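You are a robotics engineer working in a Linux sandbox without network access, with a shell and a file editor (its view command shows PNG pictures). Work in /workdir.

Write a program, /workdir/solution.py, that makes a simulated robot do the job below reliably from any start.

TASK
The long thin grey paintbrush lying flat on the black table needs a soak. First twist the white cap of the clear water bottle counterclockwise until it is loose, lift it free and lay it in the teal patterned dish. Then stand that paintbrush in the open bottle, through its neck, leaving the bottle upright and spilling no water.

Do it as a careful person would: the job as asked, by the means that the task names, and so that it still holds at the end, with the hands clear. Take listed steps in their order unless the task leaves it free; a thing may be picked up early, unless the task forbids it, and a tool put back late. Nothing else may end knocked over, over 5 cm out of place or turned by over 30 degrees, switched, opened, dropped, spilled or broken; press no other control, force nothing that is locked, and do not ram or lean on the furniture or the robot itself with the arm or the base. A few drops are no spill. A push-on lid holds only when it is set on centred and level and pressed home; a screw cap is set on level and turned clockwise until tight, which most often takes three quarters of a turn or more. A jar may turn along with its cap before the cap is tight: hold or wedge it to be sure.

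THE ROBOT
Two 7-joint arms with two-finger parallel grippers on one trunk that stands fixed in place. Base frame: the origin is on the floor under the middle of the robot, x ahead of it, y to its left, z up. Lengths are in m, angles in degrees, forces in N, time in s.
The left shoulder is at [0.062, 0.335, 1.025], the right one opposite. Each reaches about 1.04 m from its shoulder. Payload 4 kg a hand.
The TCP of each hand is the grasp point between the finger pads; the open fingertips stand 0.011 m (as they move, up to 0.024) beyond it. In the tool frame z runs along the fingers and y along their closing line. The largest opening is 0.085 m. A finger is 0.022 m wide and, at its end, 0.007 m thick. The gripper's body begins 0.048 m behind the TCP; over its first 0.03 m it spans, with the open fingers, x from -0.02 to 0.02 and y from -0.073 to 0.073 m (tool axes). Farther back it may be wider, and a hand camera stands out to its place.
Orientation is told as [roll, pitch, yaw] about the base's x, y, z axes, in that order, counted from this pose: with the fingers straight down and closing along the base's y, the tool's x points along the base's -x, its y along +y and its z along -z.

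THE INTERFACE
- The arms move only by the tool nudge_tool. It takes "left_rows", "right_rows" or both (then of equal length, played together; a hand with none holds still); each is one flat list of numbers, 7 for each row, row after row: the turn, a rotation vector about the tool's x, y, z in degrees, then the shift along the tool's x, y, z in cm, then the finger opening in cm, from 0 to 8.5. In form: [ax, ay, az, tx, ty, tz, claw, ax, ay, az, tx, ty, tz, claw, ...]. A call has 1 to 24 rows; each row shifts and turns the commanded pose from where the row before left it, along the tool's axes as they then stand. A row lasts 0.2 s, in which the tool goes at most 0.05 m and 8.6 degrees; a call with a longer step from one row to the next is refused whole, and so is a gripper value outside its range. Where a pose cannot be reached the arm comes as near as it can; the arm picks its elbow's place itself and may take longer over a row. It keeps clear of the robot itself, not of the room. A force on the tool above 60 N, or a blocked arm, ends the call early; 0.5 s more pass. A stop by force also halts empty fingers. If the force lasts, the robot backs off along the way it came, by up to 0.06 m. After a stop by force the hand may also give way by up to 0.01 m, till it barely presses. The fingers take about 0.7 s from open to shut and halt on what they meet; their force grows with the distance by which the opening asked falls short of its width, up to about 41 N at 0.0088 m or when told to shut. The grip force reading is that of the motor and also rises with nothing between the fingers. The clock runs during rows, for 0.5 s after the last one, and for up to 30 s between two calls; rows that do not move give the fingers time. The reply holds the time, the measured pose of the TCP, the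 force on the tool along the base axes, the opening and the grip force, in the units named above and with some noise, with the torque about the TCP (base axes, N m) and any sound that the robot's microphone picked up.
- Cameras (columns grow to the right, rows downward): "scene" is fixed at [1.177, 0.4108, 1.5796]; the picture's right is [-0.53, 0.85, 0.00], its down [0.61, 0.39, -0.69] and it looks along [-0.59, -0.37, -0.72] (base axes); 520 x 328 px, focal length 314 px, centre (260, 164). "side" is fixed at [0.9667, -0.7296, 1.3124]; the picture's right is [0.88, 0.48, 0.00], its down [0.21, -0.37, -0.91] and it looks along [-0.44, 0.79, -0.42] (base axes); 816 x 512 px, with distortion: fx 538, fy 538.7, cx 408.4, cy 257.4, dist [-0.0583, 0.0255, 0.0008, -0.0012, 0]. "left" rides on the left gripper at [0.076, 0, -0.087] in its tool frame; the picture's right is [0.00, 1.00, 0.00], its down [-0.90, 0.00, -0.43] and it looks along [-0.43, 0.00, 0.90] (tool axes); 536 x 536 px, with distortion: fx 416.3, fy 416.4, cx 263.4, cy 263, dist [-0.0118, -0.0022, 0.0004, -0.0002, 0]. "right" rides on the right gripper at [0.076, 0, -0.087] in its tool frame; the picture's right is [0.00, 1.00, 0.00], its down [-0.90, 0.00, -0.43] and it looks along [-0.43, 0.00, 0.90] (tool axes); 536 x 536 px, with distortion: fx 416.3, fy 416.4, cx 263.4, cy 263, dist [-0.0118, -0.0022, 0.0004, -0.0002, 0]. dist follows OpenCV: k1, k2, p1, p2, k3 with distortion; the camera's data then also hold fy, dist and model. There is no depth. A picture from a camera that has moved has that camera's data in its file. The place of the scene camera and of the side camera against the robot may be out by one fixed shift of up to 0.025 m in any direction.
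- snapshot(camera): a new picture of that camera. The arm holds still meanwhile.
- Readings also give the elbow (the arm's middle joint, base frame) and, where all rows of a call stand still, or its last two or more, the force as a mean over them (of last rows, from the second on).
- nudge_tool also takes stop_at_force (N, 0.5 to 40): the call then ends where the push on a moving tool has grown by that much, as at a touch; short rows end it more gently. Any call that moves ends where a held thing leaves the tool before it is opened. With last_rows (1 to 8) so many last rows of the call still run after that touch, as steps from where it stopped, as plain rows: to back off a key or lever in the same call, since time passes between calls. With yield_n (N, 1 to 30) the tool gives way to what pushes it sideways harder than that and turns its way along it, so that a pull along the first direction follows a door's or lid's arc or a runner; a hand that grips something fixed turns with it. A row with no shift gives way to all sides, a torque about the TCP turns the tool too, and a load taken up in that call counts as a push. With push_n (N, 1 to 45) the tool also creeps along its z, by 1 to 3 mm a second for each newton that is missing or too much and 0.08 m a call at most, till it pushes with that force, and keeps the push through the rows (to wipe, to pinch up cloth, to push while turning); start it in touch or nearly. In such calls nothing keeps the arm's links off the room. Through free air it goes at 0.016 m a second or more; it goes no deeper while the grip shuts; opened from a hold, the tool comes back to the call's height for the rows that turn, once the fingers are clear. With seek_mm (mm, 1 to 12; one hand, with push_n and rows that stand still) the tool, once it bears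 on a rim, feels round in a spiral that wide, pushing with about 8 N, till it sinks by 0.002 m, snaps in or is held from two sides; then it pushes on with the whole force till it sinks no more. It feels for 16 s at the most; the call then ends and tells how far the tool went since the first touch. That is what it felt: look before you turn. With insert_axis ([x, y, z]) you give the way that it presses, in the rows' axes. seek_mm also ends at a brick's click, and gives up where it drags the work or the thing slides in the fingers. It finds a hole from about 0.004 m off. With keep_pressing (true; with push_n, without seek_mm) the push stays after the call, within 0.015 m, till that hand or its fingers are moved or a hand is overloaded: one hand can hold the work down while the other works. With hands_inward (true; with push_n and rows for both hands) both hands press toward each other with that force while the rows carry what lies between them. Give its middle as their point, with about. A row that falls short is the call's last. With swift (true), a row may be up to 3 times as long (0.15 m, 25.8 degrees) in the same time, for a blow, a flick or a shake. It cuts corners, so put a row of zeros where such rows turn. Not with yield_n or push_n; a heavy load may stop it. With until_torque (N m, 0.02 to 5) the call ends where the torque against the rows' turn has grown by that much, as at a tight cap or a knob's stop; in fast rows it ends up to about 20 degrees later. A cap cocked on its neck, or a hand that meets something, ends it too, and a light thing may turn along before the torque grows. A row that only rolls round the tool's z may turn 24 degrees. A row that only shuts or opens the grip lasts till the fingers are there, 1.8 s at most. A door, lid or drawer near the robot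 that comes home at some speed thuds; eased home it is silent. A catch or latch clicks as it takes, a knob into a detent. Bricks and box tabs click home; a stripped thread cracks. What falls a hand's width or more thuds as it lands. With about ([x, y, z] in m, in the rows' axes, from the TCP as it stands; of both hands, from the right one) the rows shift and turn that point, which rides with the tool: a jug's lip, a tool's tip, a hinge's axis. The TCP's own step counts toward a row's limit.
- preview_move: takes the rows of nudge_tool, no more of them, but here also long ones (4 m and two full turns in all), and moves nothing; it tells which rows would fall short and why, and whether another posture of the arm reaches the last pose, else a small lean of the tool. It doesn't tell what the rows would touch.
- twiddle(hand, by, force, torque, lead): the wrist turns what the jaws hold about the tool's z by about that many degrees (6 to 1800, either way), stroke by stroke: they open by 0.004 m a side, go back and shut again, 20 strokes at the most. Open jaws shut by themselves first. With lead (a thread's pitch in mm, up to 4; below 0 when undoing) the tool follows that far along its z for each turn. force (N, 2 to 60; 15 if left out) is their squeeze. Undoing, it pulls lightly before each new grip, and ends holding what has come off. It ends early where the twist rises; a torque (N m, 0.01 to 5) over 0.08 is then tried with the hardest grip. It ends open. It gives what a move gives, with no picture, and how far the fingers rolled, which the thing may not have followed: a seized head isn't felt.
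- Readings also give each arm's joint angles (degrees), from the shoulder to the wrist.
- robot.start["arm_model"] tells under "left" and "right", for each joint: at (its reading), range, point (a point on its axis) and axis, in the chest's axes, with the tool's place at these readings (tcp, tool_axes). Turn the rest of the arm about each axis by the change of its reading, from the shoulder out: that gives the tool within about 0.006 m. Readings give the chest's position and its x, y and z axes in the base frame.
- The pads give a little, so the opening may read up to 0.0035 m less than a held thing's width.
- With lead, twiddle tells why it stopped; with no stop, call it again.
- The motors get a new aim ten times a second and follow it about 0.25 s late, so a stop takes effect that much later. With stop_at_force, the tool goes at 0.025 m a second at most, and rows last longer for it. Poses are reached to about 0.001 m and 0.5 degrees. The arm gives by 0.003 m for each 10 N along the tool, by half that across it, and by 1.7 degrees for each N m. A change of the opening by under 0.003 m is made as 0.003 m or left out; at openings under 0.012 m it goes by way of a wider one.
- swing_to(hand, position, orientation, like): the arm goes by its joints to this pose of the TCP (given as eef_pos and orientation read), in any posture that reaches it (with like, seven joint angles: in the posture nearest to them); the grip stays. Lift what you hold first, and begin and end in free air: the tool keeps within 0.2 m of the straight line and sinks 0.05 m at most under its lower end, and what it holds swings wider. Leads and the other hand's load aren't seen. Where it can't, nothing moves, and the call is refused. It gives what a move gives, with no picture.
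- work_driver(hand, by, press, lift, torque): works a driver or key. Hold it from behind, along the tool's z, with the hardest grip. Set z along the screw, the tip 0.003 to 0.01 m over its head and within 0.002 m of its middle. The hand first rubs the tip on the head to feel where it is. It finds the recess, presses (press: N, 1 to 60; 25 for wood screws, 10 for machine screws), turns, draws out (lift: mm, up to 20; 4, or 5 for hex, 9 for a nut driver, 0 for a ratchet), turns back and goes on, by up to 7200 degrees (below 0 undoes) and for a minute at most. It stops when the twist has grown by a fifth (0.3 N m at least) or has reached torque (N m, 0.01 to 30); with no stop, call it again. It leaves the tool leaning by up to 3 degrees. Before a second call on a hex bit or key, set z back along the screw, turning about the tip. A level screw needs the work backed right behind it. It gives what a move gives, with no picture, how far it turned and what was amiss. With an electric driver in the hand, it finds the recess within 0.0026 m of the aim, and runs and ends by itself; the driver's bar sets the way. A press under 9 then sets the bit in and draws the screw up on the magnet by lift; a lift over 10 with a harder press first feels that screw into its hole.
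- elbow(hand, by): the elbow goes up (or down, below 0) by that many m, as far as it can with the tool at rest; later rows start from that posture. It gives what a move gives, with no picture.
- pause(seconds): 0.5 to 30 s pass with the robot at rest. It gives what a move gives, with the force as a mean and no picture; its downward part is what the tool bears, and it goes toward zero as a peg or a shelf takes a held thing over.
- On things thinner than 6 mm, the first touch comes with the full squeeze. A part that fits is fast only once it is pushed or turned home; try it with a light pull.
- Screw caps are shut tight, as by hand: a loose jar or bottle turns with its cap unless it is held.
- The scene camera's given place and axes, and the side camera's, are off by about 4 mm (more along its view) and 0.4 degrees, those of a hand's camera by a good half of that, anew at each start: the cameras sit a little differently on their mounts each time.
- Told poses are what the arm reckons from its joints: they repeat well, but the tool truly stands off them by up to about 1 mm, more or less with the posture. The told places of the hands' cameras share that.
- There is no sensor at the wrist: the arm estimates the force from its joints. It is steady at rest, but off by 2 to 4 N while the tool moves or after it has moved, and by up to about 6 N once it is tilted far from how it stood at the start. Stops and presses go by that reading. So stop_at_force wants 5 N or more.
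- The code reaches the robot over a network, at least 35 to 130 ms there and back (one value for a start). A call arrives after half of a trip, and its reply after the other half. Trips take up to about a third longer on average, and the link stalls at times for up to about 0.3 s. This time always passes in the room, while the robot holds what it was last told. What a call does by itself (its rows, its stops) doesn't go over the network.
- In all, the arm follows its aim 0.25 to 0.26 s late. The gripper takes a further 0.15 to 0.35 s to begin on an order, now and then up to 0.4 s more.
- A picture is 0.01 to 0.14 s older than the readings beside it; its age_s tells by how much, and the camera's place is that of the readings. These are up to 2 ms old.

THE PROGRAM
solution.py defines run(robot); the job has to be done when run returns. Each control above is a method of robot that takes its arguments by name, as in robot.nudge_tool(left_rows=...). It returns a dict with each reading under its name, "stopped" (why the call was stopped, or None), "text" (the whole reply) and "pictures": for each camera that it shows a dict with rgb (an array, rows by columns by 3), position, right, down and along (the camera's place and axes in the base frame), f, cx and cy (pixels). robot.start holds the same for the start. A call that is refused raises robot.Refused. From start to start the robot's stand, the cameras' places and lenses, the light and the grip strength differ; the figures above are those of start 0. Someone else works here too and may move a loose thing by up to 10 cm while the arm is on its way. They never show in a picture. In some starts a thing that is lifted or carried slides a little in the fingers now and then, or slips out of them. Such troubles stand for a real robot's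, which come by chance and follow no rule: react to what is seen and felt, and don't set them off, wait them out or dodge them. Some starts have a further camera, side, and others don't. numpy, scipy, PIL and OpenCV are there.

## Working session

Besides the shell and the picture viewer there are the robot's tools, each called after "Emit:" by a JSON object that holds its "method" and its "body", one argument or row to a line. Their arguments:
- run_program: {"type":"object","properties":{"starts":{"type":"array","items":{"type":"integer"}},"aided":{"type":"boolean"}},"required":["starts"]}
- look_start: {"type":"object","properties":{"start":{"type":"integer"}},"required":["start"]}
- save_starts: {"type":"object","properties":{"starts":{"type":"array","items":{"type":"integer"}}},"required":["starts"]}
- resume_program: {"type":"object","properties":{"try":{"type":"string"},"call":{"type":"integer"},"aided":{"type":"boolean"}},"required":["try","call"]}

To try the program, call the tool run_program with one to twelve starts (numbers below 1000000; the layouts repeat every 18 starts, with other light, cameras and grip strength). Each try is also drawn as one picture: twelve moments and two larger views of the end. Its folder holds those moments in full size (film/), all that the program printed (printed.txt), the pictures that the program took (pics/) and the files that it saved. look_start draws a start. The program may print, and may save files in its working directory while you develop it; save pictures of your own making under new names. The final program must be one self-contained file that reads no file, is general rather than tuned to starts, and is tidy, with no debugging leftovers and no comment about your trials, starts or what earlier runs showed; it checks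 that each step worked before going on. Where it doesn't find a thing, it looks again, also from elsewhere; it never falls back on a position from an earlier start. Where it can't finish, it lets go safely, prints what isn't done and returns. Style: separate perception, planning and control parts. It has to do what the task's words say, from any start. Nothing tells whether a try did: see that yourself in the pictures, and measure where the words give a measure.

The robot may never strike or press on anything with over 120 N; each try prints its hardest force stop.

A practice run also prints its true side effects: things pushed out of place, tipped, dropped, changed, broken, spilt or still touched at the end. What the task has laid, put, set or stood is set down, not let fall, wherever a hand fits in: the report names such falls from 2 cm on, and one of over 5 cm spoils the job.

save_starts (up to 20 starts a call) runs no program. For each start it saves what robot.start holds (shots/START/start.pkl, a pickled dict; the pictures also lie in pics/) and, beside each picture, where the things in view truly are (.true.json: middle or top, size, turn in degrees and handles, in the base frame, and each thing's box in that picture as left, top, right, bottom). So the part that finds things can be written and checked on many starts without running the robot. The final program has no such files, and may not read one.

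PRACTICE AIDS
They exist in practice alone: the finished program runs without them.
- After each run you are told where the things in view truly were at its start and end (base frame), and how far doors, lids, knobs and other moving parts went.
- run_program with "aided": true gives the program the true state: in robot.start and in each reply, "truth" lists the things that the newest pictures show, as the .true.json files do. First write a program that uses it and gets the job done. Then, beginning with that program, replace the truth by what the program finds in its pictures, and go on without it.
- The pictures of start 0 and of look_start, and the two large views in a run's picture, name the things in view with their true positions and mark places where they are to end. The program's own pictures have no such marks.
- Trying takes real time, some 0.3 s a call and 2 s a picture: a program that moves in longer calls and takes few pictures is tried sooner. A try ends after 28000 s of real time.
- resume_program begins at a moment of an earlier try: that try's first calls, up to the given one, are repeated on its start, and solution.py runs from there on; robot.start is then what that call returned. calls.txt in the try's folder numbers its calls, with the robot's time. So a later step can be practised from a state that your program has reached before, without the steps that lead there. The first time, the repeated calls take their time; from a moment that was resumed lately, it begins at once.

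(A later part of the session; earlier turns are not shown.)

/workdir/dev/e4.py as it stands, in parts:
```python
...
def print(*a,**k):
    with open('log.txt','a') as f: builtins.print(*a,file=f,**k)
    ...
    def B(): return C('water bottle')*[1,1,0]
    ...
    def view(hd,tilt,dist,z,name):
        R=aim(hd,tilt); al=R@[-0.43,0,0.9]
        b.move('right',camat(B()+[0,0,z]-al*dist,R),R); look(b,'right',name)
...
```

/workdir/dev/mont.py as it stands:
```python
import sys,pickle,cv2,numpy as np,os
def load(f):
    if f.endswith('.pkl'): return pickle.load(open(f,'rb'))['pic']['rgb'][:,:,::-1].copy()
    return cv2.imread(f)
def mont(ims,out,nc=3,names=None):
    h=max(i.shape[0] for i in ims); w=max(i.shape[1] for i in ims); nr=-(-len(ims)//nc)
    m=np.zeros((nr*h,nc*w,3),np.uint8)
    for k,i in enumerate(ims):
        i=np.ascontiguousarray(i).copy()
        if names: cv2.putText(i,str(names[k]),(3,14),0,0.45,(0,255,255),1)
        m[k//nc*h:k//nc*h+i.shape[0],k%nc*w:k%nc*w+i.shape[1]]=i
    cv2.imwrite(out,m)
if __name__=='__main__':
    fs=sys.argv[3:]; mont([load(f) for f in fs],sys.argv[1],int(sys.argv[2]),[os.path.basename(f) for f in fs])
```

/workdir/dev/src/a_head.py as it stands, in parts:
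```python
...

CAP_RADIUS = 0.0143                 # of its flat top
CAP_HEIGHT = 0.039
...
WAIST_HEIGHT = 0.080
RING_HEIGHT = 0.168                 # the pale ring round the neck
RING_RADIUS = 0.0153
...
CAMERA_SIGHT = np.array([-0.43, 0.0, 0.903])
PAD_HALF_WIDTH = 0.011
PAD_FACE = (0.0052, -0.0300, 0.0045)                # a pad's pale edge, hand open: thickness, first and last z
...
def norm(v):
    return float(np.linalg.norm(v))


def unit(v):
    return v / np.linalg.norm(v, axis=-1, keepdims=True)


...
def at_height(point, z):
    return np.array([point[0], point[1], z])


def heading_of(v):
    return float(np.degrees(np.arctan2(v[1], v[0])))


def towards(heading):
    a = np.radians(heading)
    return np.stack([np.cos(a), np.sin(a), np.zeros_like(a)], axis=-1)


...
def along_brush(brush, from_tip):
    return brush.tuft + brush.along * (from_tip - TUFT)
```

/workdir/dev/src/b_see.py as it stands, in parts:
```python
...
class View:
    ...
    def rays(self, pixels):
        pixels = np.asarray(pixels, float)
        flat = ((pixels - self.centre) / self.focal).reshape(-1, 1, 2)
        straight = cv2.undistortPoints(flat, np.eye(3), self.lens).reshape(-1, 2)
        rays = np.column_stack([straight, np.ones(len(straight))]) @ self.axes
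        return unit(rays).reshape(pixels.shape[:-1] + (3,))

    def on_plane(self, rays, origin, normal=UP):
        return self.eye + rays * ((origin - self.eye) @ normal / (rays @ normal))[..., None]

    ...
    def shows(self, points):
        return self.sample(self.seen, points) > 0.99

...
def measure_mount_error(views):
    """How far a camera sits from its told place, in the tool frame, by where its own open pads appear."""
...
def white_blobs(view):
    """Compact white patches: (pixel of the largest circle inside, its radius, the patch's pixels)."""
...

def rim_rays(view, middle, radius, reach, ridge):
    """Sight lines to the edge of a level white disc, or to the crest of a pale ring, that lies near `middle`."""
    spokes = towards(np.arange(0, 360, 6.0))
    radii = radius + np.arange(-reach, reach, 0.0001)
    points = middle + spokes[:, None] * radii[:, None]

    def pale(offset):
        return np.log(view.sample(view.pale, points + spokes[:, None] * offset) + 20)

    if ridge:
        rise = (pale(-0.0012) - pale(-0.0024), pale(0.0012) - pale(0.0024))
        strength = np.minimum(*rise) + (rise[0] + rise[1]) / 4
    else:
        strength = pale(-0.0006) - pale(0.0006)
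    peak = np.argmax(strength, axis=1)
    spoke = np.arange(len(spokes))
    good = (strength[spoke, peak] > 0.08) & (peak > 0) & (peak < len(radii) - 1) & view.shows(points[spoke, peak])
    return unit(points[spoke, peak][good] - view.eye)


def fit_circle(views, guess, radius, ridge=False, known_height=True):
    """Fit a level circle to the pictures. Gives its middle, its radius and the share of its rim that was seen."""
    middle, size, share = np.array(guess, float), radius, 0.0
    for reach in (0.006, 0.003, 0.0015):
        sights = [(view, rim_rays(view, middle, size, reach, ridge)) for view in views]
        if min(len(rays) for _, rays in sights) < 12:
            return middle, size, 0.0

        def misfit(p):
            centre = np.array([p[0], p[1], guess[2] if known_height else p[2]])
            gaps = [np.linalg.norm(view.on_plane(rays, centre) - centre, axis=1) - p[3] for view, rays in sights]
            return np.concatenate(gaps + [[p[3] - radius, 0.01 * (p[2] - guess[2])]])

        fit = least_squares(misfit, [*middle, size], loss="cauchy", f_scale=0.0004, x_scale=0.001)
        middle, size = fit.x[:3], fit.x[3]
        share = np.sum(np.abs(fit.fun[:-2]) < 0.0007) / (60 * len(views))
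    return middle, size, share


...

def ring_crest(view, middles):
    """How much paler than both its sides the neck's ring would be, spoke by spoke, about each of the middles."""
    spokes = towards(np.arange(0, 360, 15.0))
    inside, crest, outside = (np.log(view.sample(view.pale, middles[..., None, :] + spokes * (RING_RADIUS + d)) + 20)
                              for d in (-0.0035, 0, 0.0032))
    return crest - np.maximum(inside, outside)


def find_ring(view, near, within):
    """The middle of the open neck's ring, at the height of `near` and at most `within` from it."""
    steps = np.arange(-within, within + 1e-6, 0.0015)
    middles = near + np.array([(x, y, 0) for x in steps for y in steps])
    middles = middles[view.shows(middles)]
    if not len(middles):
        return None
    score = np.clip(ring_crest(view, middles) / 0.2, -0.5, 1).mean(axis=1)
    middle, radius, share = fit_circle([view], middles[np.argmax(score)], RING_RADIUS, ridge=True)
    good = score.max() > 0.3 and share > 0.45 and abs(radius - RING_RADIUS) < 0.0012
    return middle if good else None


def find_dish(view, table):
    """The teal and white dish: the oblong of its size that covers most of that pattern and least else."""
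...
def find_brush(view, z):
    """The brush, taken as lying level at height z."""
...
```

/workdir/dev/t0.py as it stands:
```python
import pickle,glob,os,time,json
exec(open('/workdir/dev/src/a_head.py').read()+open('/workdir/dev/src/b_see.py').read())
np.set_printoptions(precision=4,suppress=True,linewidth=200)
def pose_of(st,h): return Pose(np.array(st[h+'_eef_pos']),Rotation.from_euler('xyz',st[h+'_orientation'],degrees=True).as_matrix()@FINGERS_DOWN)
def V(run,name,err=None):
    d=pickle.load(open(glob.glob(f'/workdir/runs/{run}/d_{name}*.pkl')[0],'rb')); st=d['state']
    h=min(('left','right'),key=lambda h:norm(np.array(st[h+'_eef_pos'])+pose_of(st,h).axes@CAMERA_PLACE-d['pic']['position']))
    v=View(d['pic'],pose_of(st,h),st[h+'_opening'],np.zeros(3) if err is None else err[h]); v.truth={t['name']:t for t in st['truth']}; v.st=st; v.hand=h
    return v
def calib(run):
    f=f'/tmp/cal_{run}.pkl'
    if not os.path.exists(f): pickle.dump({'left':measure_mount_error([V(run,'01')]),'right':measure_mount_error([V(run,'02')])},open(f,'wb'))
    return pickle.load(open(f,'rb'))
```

View /tmp/m.png

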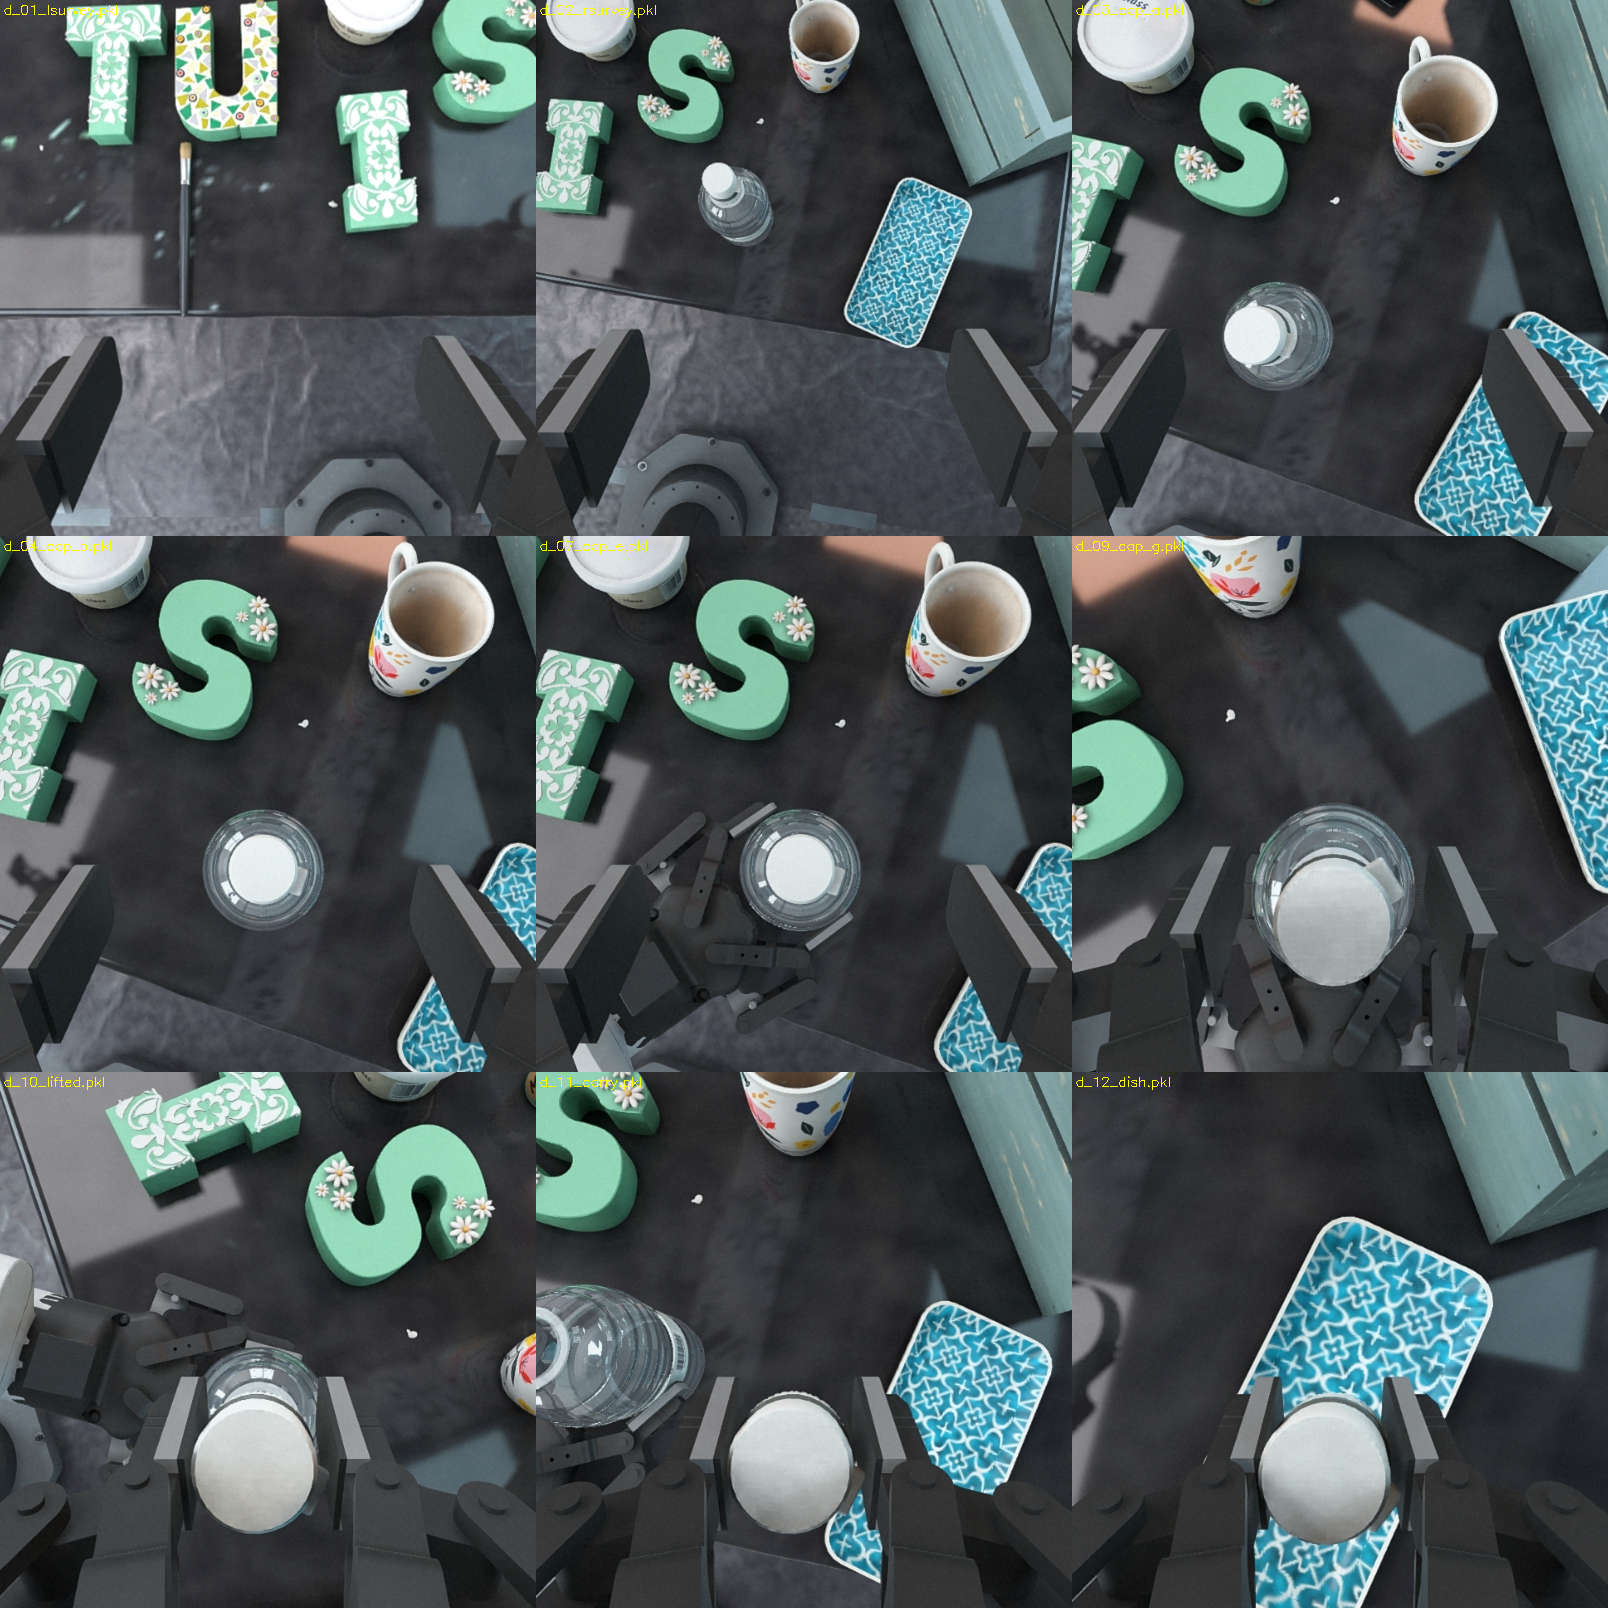

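View /tmp/m2.png

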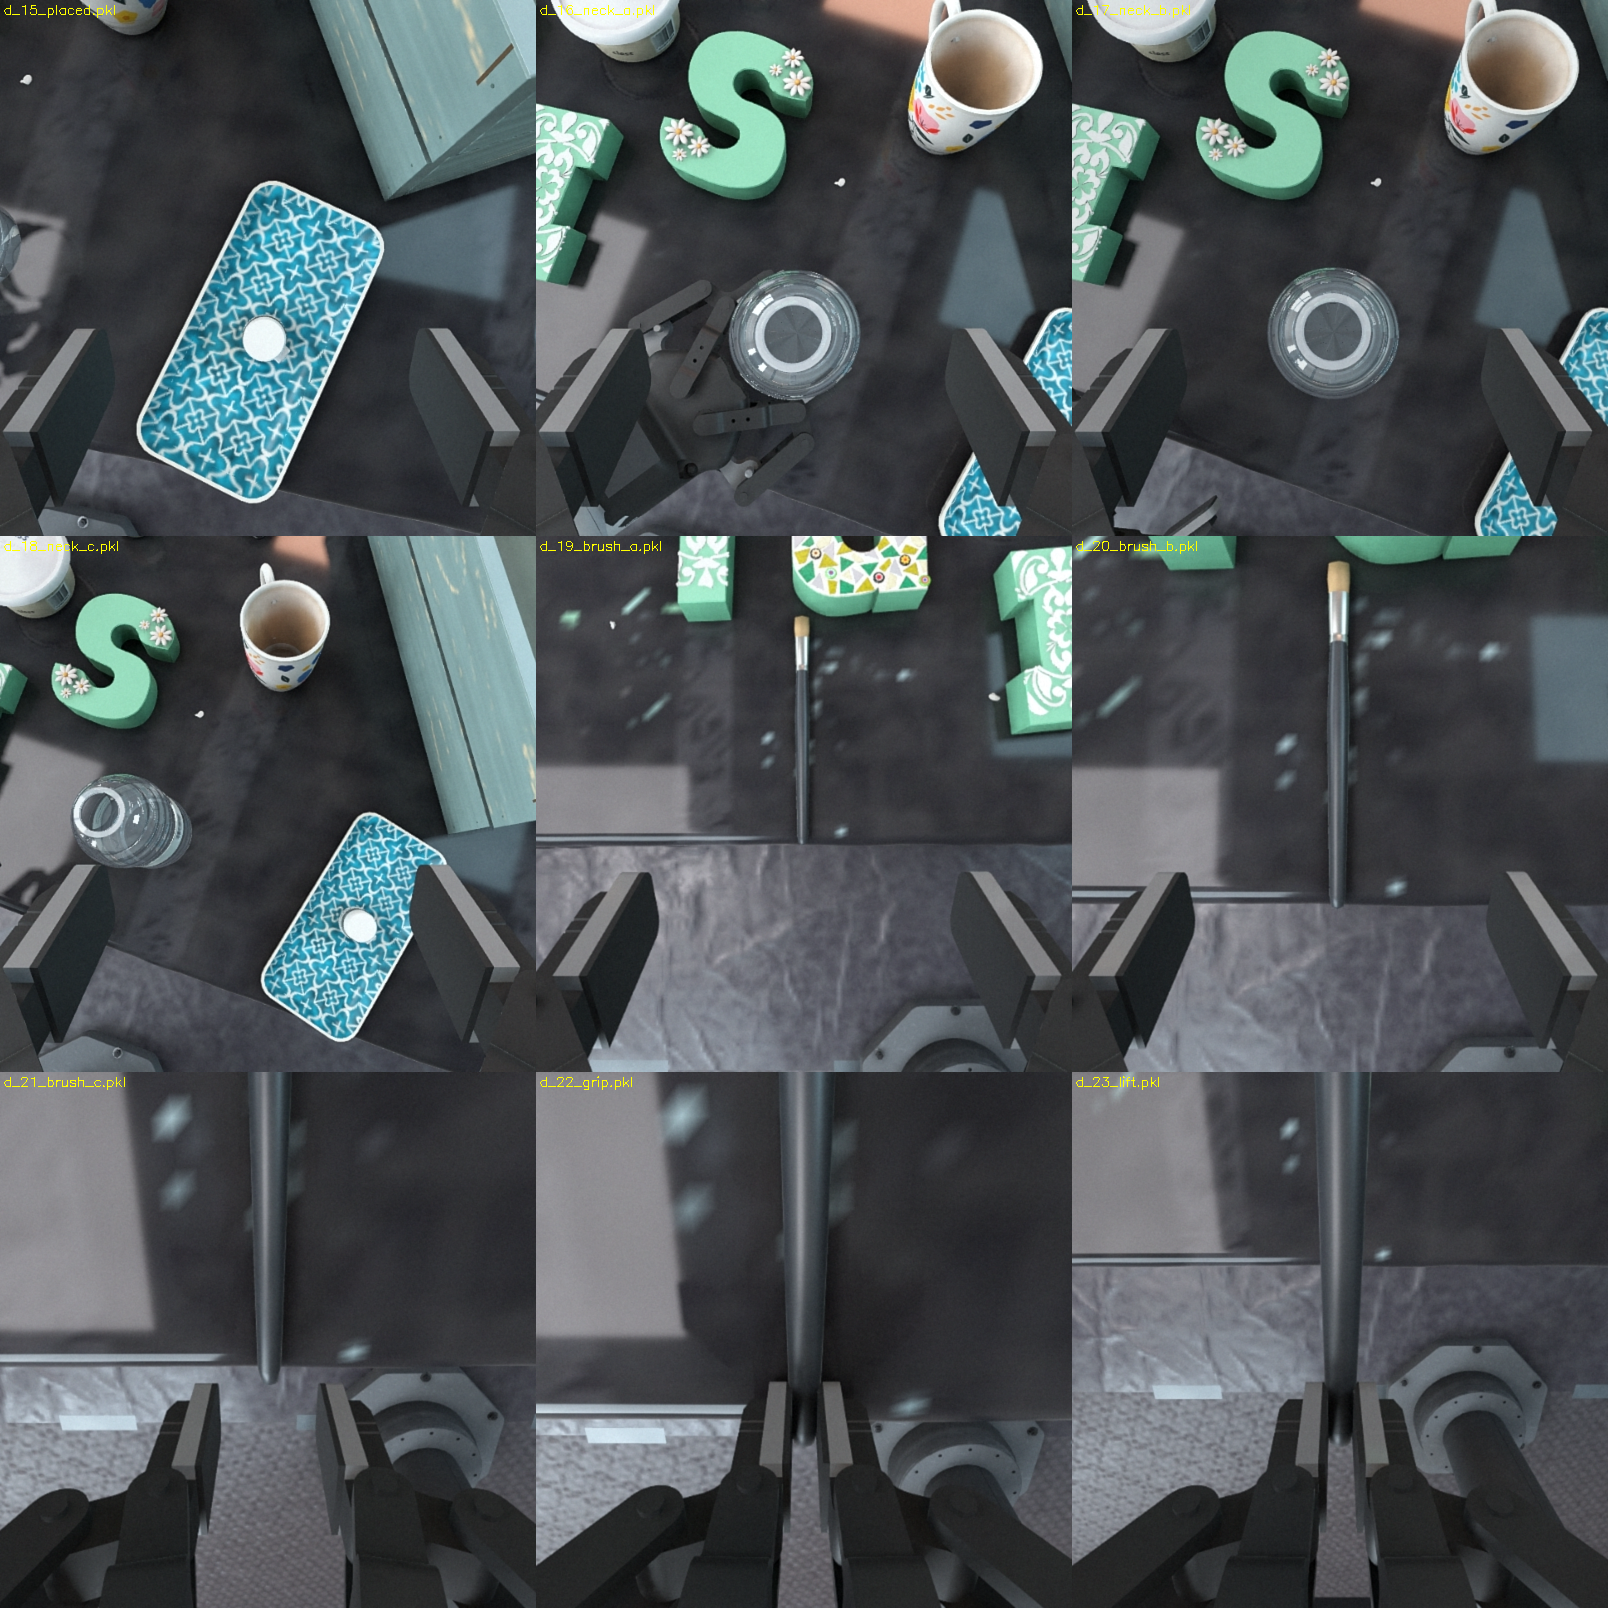

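View /tmp/m3.png

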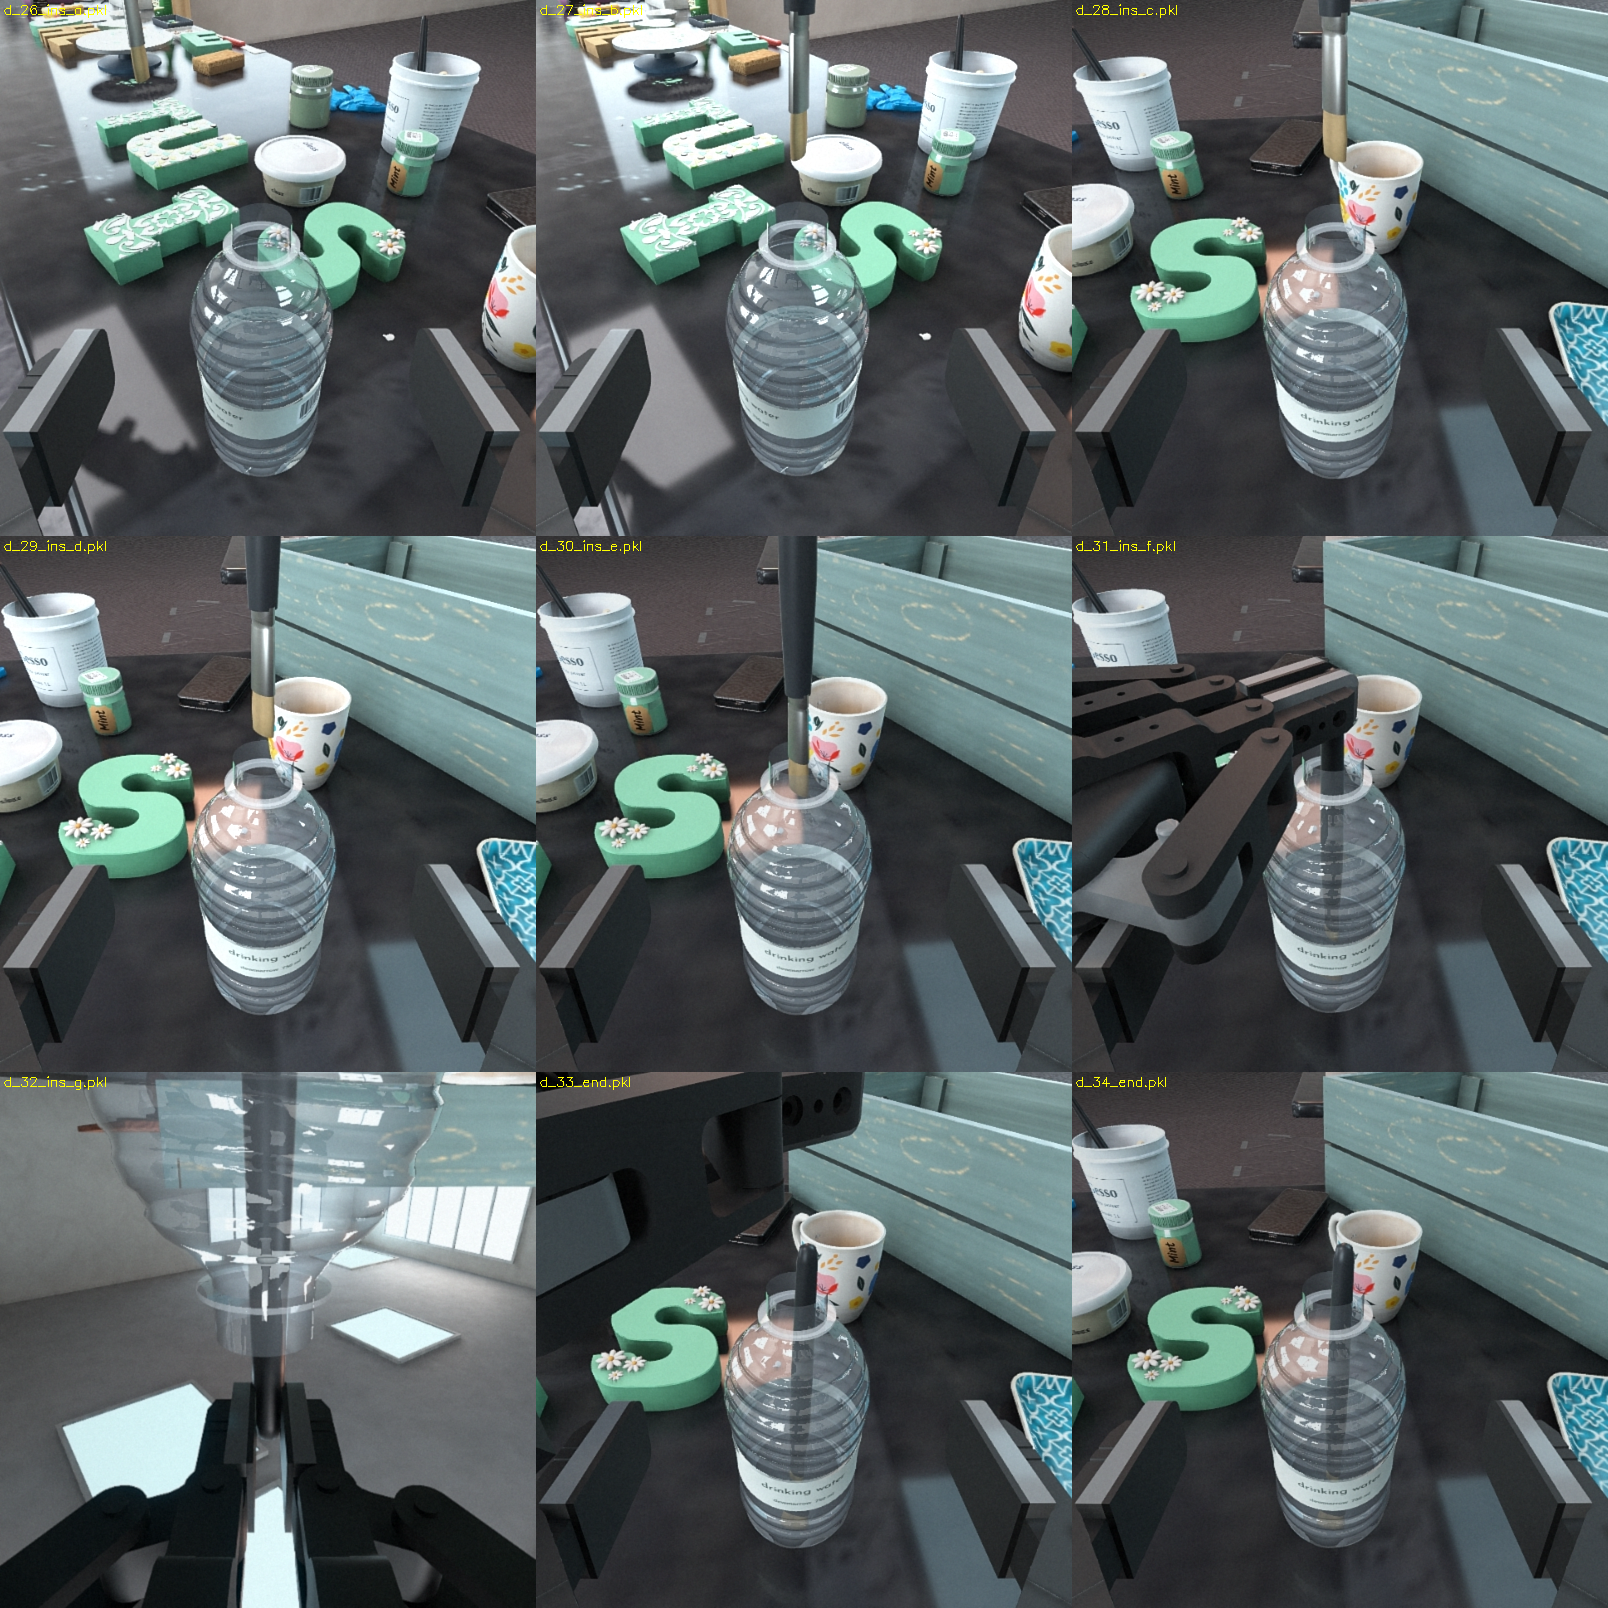

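```bash
cd /workdir/dev; python3 - <<'E'
import re
s=open('src/a_head.py').read()
s=s.replace("CAP_RADIUS = 0.0143 ","CAP_RADIUS = 0.0139 ").replace("PAD_HALF_WIDTH = 0.011","PAD_HALF_WIDTH = 0.013")
open('src/a_head.py','w').write(s)
s=open('t0.py').read()
s=s.replace("""pickle.dump({'left':measure_mount_error([V(run,'01')]),'right':measure_mount_error([V(run,'02')])},open(f,'wb'))""","""pickle.dump({'left':measure_mount_error([V(run,'01'),V(run,'19')]),'right':measure_mount_error([V(run,'02'),V(run,'03')])},open(f,'wb'))""")
open('t0.py','w').write(s)
E
rm -f /tmp/cal_*; cat > t1.py <<'E'
from t0 import *
st=pickle.load(open(f'../shots/0/start.pkl','rb')); print(st['arm_model']['left']['range'],st['arm_model']['right']['range'])
for i in range(8):
    run=f'006_start{i}'; o=[]; err=calib(run)
    for nm in('03','04','08','09'):
        v=V(run,nm,err); B=np.array(v.truth['bottle cap']['centre']); B[2]=0.953
        m,r,s=fit_circle([v],B+[0.002,0,0.004],CAP_RADIUS,known_height=False)
        o.append('%s s%.2f'%(((m-B)*1000).round(1),s))
    print(i,(err['left']*1e3).round(1),(err['right']*1e3).round(1),*o)
E
time python3 t1.py
```

```text
[[-175.0, 175.0], [-126.0, 126.0], [-175.0, 175.0], [2.0, 145.0], [-175.0, 175.0], [-117.0, 117.0], [-175.0, 175.0]] [[-175.0, 175.0], [-126.0, 126.0], [-175.0, 175.0], [2.0, 145.0], [-175.0, 175.0], [-117.0, 117.0], [-175.0, 175.0]]
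0 [ 0.  -1.2  2.6] [-1.9  0.7  3.1] [ 26.4 -34.  203. ] s0.00 [-0.3  2.1  1.6] s0.98 [  7.1 -10.6 172. ] s0.00 [ 27.4 -13.2  98.2] s0.00
1 [ 0.7 -0.7  0. ] [ 3.2  0.  -3. ] [ 25.7 -37.3 210.2] s0.00 [-0.9  1.9  4.5] s1.00 [  1.2 -11.8 180.4] s0.32 [ 27.3 -16.3 104.7] s0.00
2 [-3.3 -3.  -0.4] [ 1.3  0.5 -7.6] [  9.6 -51.3 213.9] s0.00 [-10.   12.2 182.2] s0.37 [  9.4  -0.  182.2] s0.00 [ 22.7 -16.9 108. ] s0.00
3 [ 0.9 -0.9  2.6] [ 2.1  0.  -4.4] [ 11.  -22.1 210.9] s0.00 [0.3 0.3 4.7] s1.00 [ 12.3   1.  181.2] s0.00 [ 27.3 -12.3 106.5] s0.00
4 [ 2.1  0.9 -1.9] [2.3 0.9 0.5] [ 25.5 -39.9 206.5] s0.00 [ 15.1   3.2 177.4] s0.00 [ 14.7  -2.7 177.2] s0.00 [ 27.9 -12.7 103.3] s0.00
5 [ 0.   0.9 -0.3] [ 0.7 -1.2  0.5] [ 26.3 -35.7 205.4] s0.00 [-1.   2.2  3.3] s1.00 [-1.2  1.4  3.4] s1.00 [ 28.3 -15.6 100.9] s0.00
6 [-0.2 -1.6  4. ] [-0.5 -1.4  0. ] [ 26.5 -34.9 207. ] s0.00 [  8.   -6.9 174.4] s0.30 [ 11.3   3.4 174.4] s0.00 [  5.5   2.9 100.6] s0.00
7 [ 4.9 -0.7 -3.7] [-0.2  3.  -0.5] [ 16.  -51.7 206.2] s0.38 [ 13.5   1.2 176. ] s0.00 [  9.1 -10.5 176.5] s0.00 [ 13.4 -23.9 101.1] s0.00
real	0m8.483s
user	0m8.170s
sys	0m0.285s
```

```bash
cd /workdir/dev; python3 - <<'E'
s=open('src/b_see.py').read()
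a=s.index("def fit_circle"); b=s.index("def ring_crest")
new='''def fit_circle(view, guess, radius, ridge=False):
    """Fit a level circle at the guess's height. Gives its middle, its radius and the share of its rim that shows."""
    middle, size, share = np.array(guess, float), radius, 0.0
    for reach in (0.005, 0.003, 0.0015):
        rim = rim_points(view, middle, size, reach, ridge)
        if len(rim) < 12:
            return middle, size, 0.0
        fit = least_squares(lambda p: np.linalg.norm(rim[:, :2] - p[:2], axis=1) - p[2], [*middle[:2], size],
                            loss="cauchy", f_scale=0.0004, x_scale=0.001)
        middle, size = at_height(fit.x, guess[2]), fit.x[2]
        share = np.sum(np.abs(fit.fun) < 0.0007) / 60
    return middle, size, share


def cap_near(view, top, within):
    """The middle of the cap's top, if the picture shows it within that distance of `top`. Its size tells how far."""
    for pixel, _, _ in white_blobs(view):
        guess = view.on_plane(view.rays(pixel), top)
        if norm(guess - top) < within:
            middle, radius, share = fit_circle(view, guess, CAP_RADIUS)
            middle = view.eye + (middle - view.eye) * CAP_RADIUS / radius
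            if share > 0.55 and norm(middle - top) < within:
                return middle
    return None


'''
s=s[:a]+new+s[b:]
s=s.replace('''def rim_rays(view, middle, radius, reach, ridge):
    """Sight lines to the edge of a level white disc, or to the crest of a pale ring, that lies near `middle`."""''','''def rim_points(view, middle, radius, reach, ridge):
    """Points on the edge of a level white disc, or on the crest of a pale ring, that lies near `middle`."""''')
s=s.replace("return unit(points[spoke, peak][good] - view.eye)","return points[spoke, peak][good]")
s=s.replace("fit_circle([view], middles","fit_circle(view, middles")
open('src/b_see.py','w').write(s)
E
cat > t1.py <<'E'
from t0 import *
for i in range(8):
    run=f'006_start{i}'; o=[]; err=calib(run)
    for nm in('03','04','08','09'):
        v=V(run,nm,err); B=np.array(v.truth['bottle cap']['centre']); B[2]=0.953
        m=cap_near(v,B+[0.002,0,0.004],0.03)
        o.append('%s'%(None if m is None else ((m-B)*1000).round(1)))
    for nm in('16','17','18','26','28','29','34'):
        v=V(run,nm,err); B=np.array(v.truth['water bottle']['centre']); B[2]=0.908
        m=find_ring(v,B+[0.004,0.003,0],0.02)
        o.append('%s'%(None if m is None else ((m-B)*1000).round(1)[:2]))
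    print(i,*o)
E
time python3 t1.py
```

```text
0 [-0.3  1.3  3.2] [-0.3  2.1  0. ] [-0.2  1.4  0.1] [ 2.2 -1.6 11.1] [-1.6  0.1] [-0.8  0.1] [-1.2  1.6] [1.1 3.4] None None [0.1 0.2]
1 [-0.8  0.4  6.9] [-0.9  1.9  3.2] [-0.8  0.8  2.1] [0.4 2.2 4.4] [-1.6 -0.3] [-1.6 -0.2] [-1.9  1.9] [0.4 0.9] [2.9 0.5] [2.6 0.1] [ 2.7 -0. ]
2 [-0.2 -0.2 11.6] [-0.7  2.7  0.5] [-1.   2.   2.6] None [-1.6  1.1] [-0.8  0.8] [-1.2  2.8] [1.8 4.6] None None [4.  0.4]
3 [ 1.8 -2.6 13.9] [0.3 0.3 3.3] [ 0.8 -0.4  3. ] [1.3 1.  4.2] [-0.3 -0.9] [ 0.9 -1.6] [1.4 0.1] [1.2 0.2] [ 1.4 -3. ] [ 1.6 -3.5] [ 1.4 -3.4]
4 [-1.3  2.5  1.3] [-0.6  2.   2.2] [-0.7  2.   1.4] None [-1.7 -0.5] [-1.3  0.2] [-0.3  2. ] [1.6 2.8] [2.5 0.2] [2.5 0.2] [2.6 0.2]
5 [-0.8  1.1  2.7] [-1.   2.2  2.1] [-1.1  1.4  1.3] [-0.2  1.9  3.6] [-1.6 -1.1] [-0.9 -0.9] [-1.1  0.7] [1.8 2. ] [0.7 0.6] [ 2.6 -0.1] [2.8 0.3]
6 [-0.4  0.5  5.5] [-0.6  2.   2.2] [-0.6  2.1  2.4] [0.1 2.4 3. ] [-0.1 -0.7] [-0.1 -0.8] [0.3 0.8] [2.6 2.7] [ 3.4 -0.4] [ 3.6 -0.8] [ 1.3 -0.7]
7 [-0.8  3.3  0.8] [-1.2  3.4  1.5] [-0.8  2.3  1.5] None [-1.4  0.6] [-1.   0.3] [-1.2  3.1] [1.6 3.3] [2.4 0.7] [ 2.9 -0.1] [0.8 0.3]
real	0m7.937s
user	0m7.842s
sys	0m0.202s
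```

```bash
cd /workdir/dev; sed -i "s/CAP_RADIUS = 0.0139 /CAP_RADIUS = 0.0141 /" src/a_head.py; cat > t1.py <<'E'
from t0 import *
from mont import mont
ims=[]
for i in range(8):
    run=f'006_start{i}'; o=[]; err=calib(run)
    for nm in('04','07','08'):
        v=V(run,nm,err); B=np.array(v.truth['water bottle']['centre']); B[2]=0.953
        m=cap_near(v,B+[0.002,0,0.004],0.03)
        o.append('%s'%(None if m is None else ((m-B)*1000).round(1)))
    print(i,*o,v.truth['bottle cap']['centre'],v.truth['bottle cap']['size'])
    for nm in('26','28'):
        v=V(run,nm,err); ims.append(cv2.resize(v.rgb[170:310,190:330,::-1].clip(0,255).astype(np.uint8),None,fx=2.5,fy=2.5))
mont(ims,'/tmp/m.png',4)
E
time python3 t1.py
```

```text
0 [-0.3  0.1 -2.5] [-0.3  0.1 -2.1] [-0.2  0.4 -2.4] [0.771, -0.091, 0.934] [0.035, 0.032, 0.039]
1 [-0.9 -0.1  0.7] [-0.9 -0.3  0.9] [-0.8 -0.2 -0.5] [0.771, -0.141, 0.934] [0.035, 0.032, 0.039]
2 [-0.7  0.7 -2.2] [-0.7  0.8 -2. ] [-1.   1.1  0. ] [0.721, -0.141, 0.934] [0.035, 0.032, 0.039]
3 [ 0.3 -1.7  0.6] [ 0.4 -1.6  1.2] [ 0.8 -1.5  0.4] [0.77, -0.092, 0.934] [0.035, 0.032, 0.039]
4 [-0.6 -0.  -0.3] [-0.6 -0.1  0.1] [-0.7  0.  -1.1] [0.77, -0.142, 0.934] [0.035, 0.032, 0.039]
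5 [-1.1  0.2 -0.4] [-0.7 -0.5 -0.5] [-1.1 -0.7 -1.2] [0.721, -0.142, 0.934] [0.035, 0.032, 0.039]
6 [-0.6  0.  -0.3] [-0.5 -0.1 -0.1] [-0.5  0.1 -0.1] [0.771, -0.092, 0.934] [0.035, 0.032, 0.039]
7 [-1.2  1.5 -1.2] [-0.9  0.6  0.6] [-0.8  0.3 -1. ] [0.77, -0.143, 0.934] [0.035, 0.032, 0.039]
real	0m4.147s
user	0m4.109s
sys	0m0.169s
```

View /tmp/m.png

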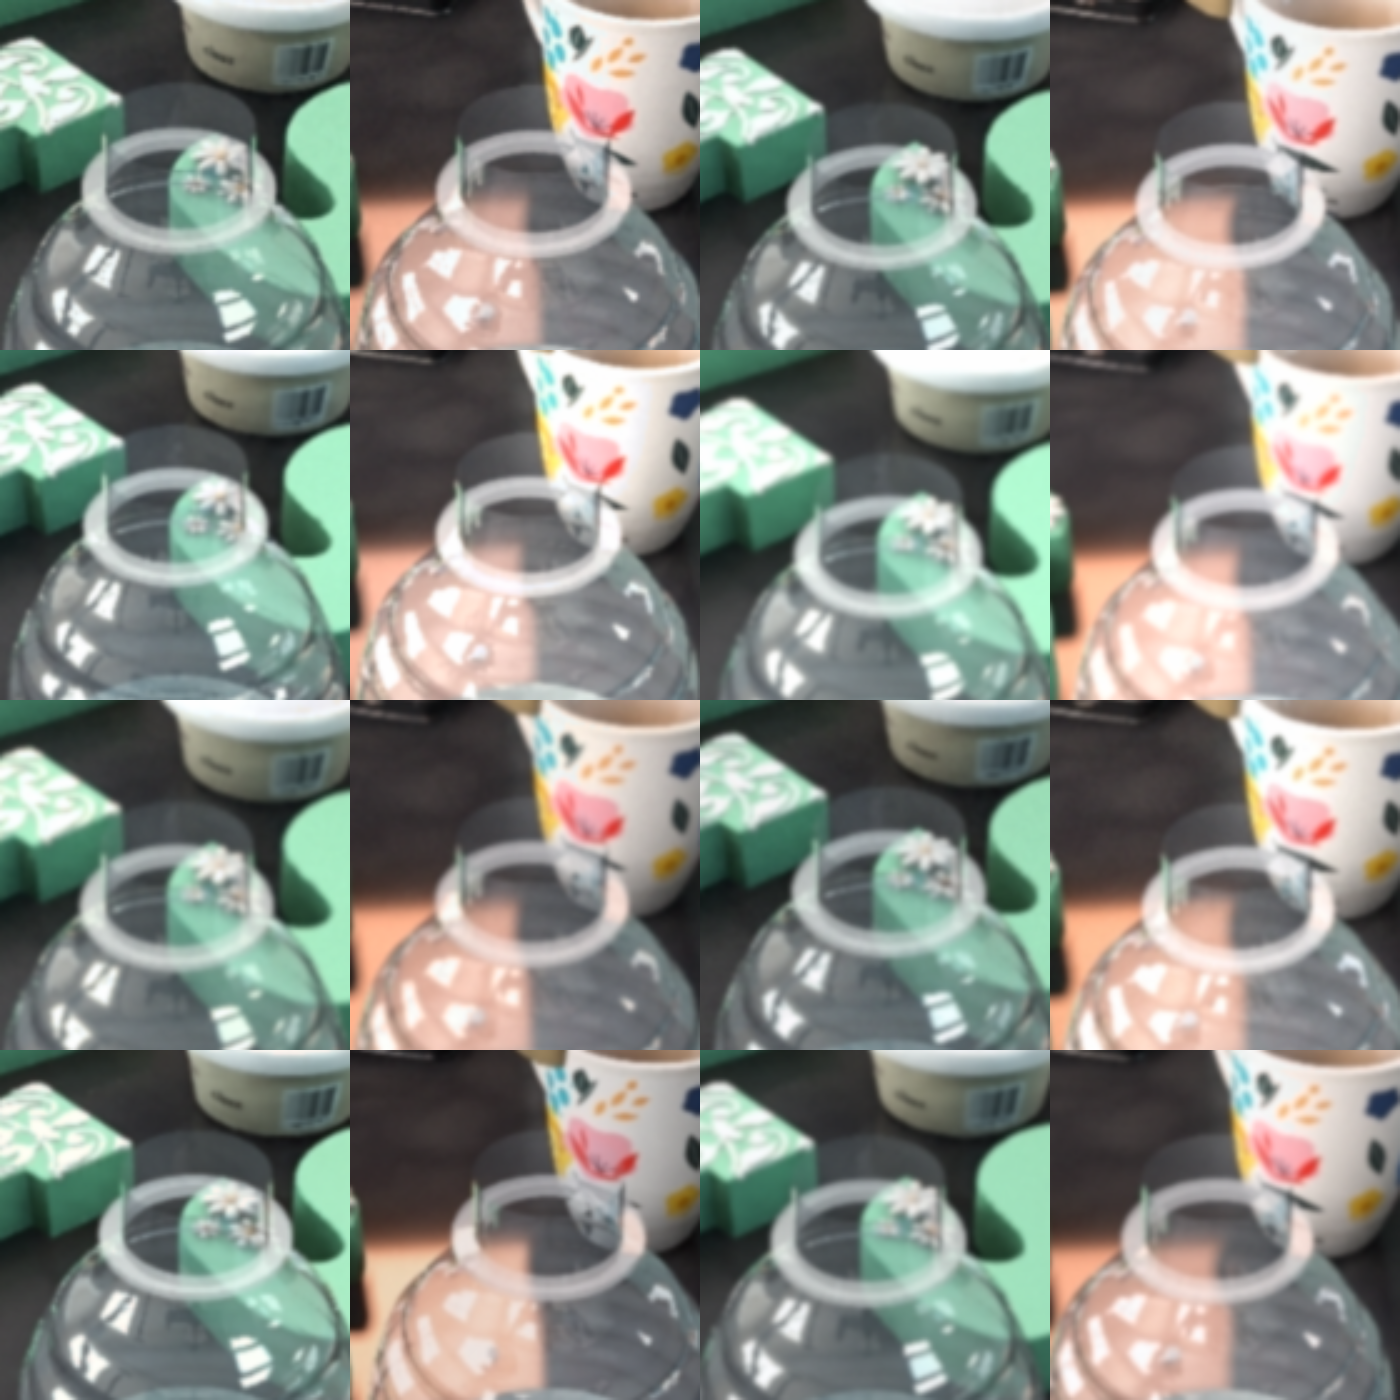

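```bash
cd /workdir/dev; sed -i "s/RING_HEIGHT = 0.168 /RING_HEIGHT = 0.170 /" src/a_head.py; cat > t2.py <<'E'
from t0 import *
def fr(view,near,within):
    steps = np.arange(-within, within + 1e-6, 0.0015)
    middles = near + np.array([(x, y, 0) for x in steps for y in steps])
    middles = middles[view.shows(middles)]
    score = np.clip(ring_crest(view, middles) / 0.2, -0.5, 1).mean(axis=1)
    middle, radius, share = fit_circle(view, middles[np.argmax(score)], RING_RADIUS, ridge=True)
    far=np.linalg.norm(middles-middle,axis=1)>0.012
    return middle,'sc%.2f/%.2f r%.1f sh%.2f'%(score.max(),score[far].max(),radius*1e3,share)
for i in range(8):
    run=f'006_start{i}'; o=[]; err=calib(run)
    for nm in('04','16','18','26','28'):
        v=V(run,nm,err); B=np.array(v.truth['water bottle']['centre']); B[2]=0.910
        m,t=fr(v,B,0.1)
        o.append('%s %s |'%(((m-B)*1000).round(1)[:2],t))
    print(i,*o)
for i in range(8):
    run=f'006_start{i}'; o=[]; err=calib(run)
    for nm in('01','02','03','11','12','15','18'):
        v=V(run,nm,err); d=find_dish(v,0.74); 
        o.append('None |' if d is None else '%s %.0f |'%(((d.middle-V(run,'02').truth['patterned dish']['centre'])*1000).round()[:2],heading_of(d.along)))
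    print(i,*o)
for i in range(8):
    run=f'006_start{i}'; o=[]; err=calib(run)
    for nm in('01','19','20','02','03','18','15'):
        v=V(run,nm,err); s,b=find_brush(v,0.7455); t=v.truth.get('grey paintbrush')
        if nm in('01','19','20'): o.append('%.2f %s %.1f|'%(s,((along_brush(b,0.188)-t['centre']+0.088*towards(t['yaw']))*1000).round(1)[:2],heading_of(-b.along)-t['yaw']))
        else: o.append('%.2f'%s)
    print(i,*o)
E
time python3 t2.py
```

```text
0 [ -54.3 -102.3] sc0.17/0.12 r13.7 sh0.30 | [-1.6  0.1] sc0.88/0.13 r15.5 sh1.00 | [-1.2  0.7] sc1.00/0.18 r15.6 sh1.00 | [-0.3  1.3] sc0.83/0.24 r15.8 sh0.80 | [-2.2  0.4] sc0.86/0.31 r15.3 sh0.58 |
1 [-57.9 -91.3] sc0.18/0.11 r14.5 sh0.00 | [-1.6 -0.3] sc0.97/0.15 r15.5 sh1.00 | [-1.9  1.1] sc0.87/0.22 r15.8 sh1.00 | [0.  0.6] sc0.76/0.31 r15.9 sh0.63 | [0.4 0.7] sc0.70/0.29 r16.0 sh0.70 |
2 [ 33.1 244. ] sc0.11/0.11 r347.1 sh0.00 | [-1.6  1.1] sc0.95/0.15 r15.4 sh1.00 | [-1.2  2. ] sc1.00/0.22 r15.7 sh1.00 | [0.3 2.5] sc0.85/0.19 r16.0 sh0.80 | [0.5 1.3] sc0.62/0.43 r16.4 sh0.57 |
3 [-55.  -90.4] sc0.12/0.12 r11.4 sh0.13 | [-0.3 -0.9] sc0.97/0.17 r15.4 sh1.00 | [ 1.4 -0.7] sc0.92/0.18 r15.8 sh1.00 | [-0.4 -1.8] sc0.87/0.34 r15.6 sh0.78 | [-1.2 -2.7] sc0.76/0.33 r15.8 sh0.65 |
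4 [-30129.2  79824.4] sc0.15/0.15 r85395.1 sh0.00 | [-1.6 -0.5] sc0.95/0.13 r15.4 sh1.00 | [-0.3  1.2] sc0.85/0.21 r15.8 sh1.00 | [0.1 0.7] sc0.79/0.30 r15.9 sh0.68 | [0.  0.4] sc0.78/0.28 r15.9 sh0.63 |
5 [-51.2 -97.4] sc0.14/0.12 r12.8 sh0.17 | [-1.5 -1.1] sc0.88/0.12 r15.4 sh1.00 | [-1.1 -0.1] sc1.00/0.23 r15.7 sh1.00 | [ 0.3 -0.1] sc0.83/0.29 r15.8 sh0.70 | [-1.7  0.8] sc0.81/0.30 r15.8 sh0.60 |
6 [-47.4 -97.6] sc0.17/0.12 r13.3 sh0.13 | [-0.1 -0.7] sc0.95/0.21 r15.4 sh1.00 | [ 0.3 -0. ] sc1.00/0.20 r15.8 sh1.00 | [1.1 0.5] sc0.72/0.22 r16.0 sh0.82 | [ 0.8 -0.1] sc0.64/0.28 r16.0 sh0.68 |
7 [  3.1 -11.6] sc0.19/0.12 r15.3 sh0.23 | [-1.4  0.5] sc0.88/0.10 r15.3 sh1.00 | [-1.3  2.2] sc1.00/0.21 r15.8 sh1.00 | [0.3 1.2] sc0.81/0.26 r16.1 sh0.73 | [-0.2  0.9] sc0.71/0.42 r16.0 sh0.63 |Traceback (most recent call last):
  File "/workdir/dev/t2.py", line 21, in <module>
    o.append('None |' if d is None else '%s %.0f |'%(((d.middle-V(run,'02').truth['patterned dish']['centre'])*1000).round()[:2],heading_of(d.along)))
                                                                ~~~~~~~~~~~~~~~~~^^^^^^^^^^^^^^^^^^
KeyError: 'patterned dish'

real	0m7.960s
user	0m6.995s
sys	0m1.025s
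```

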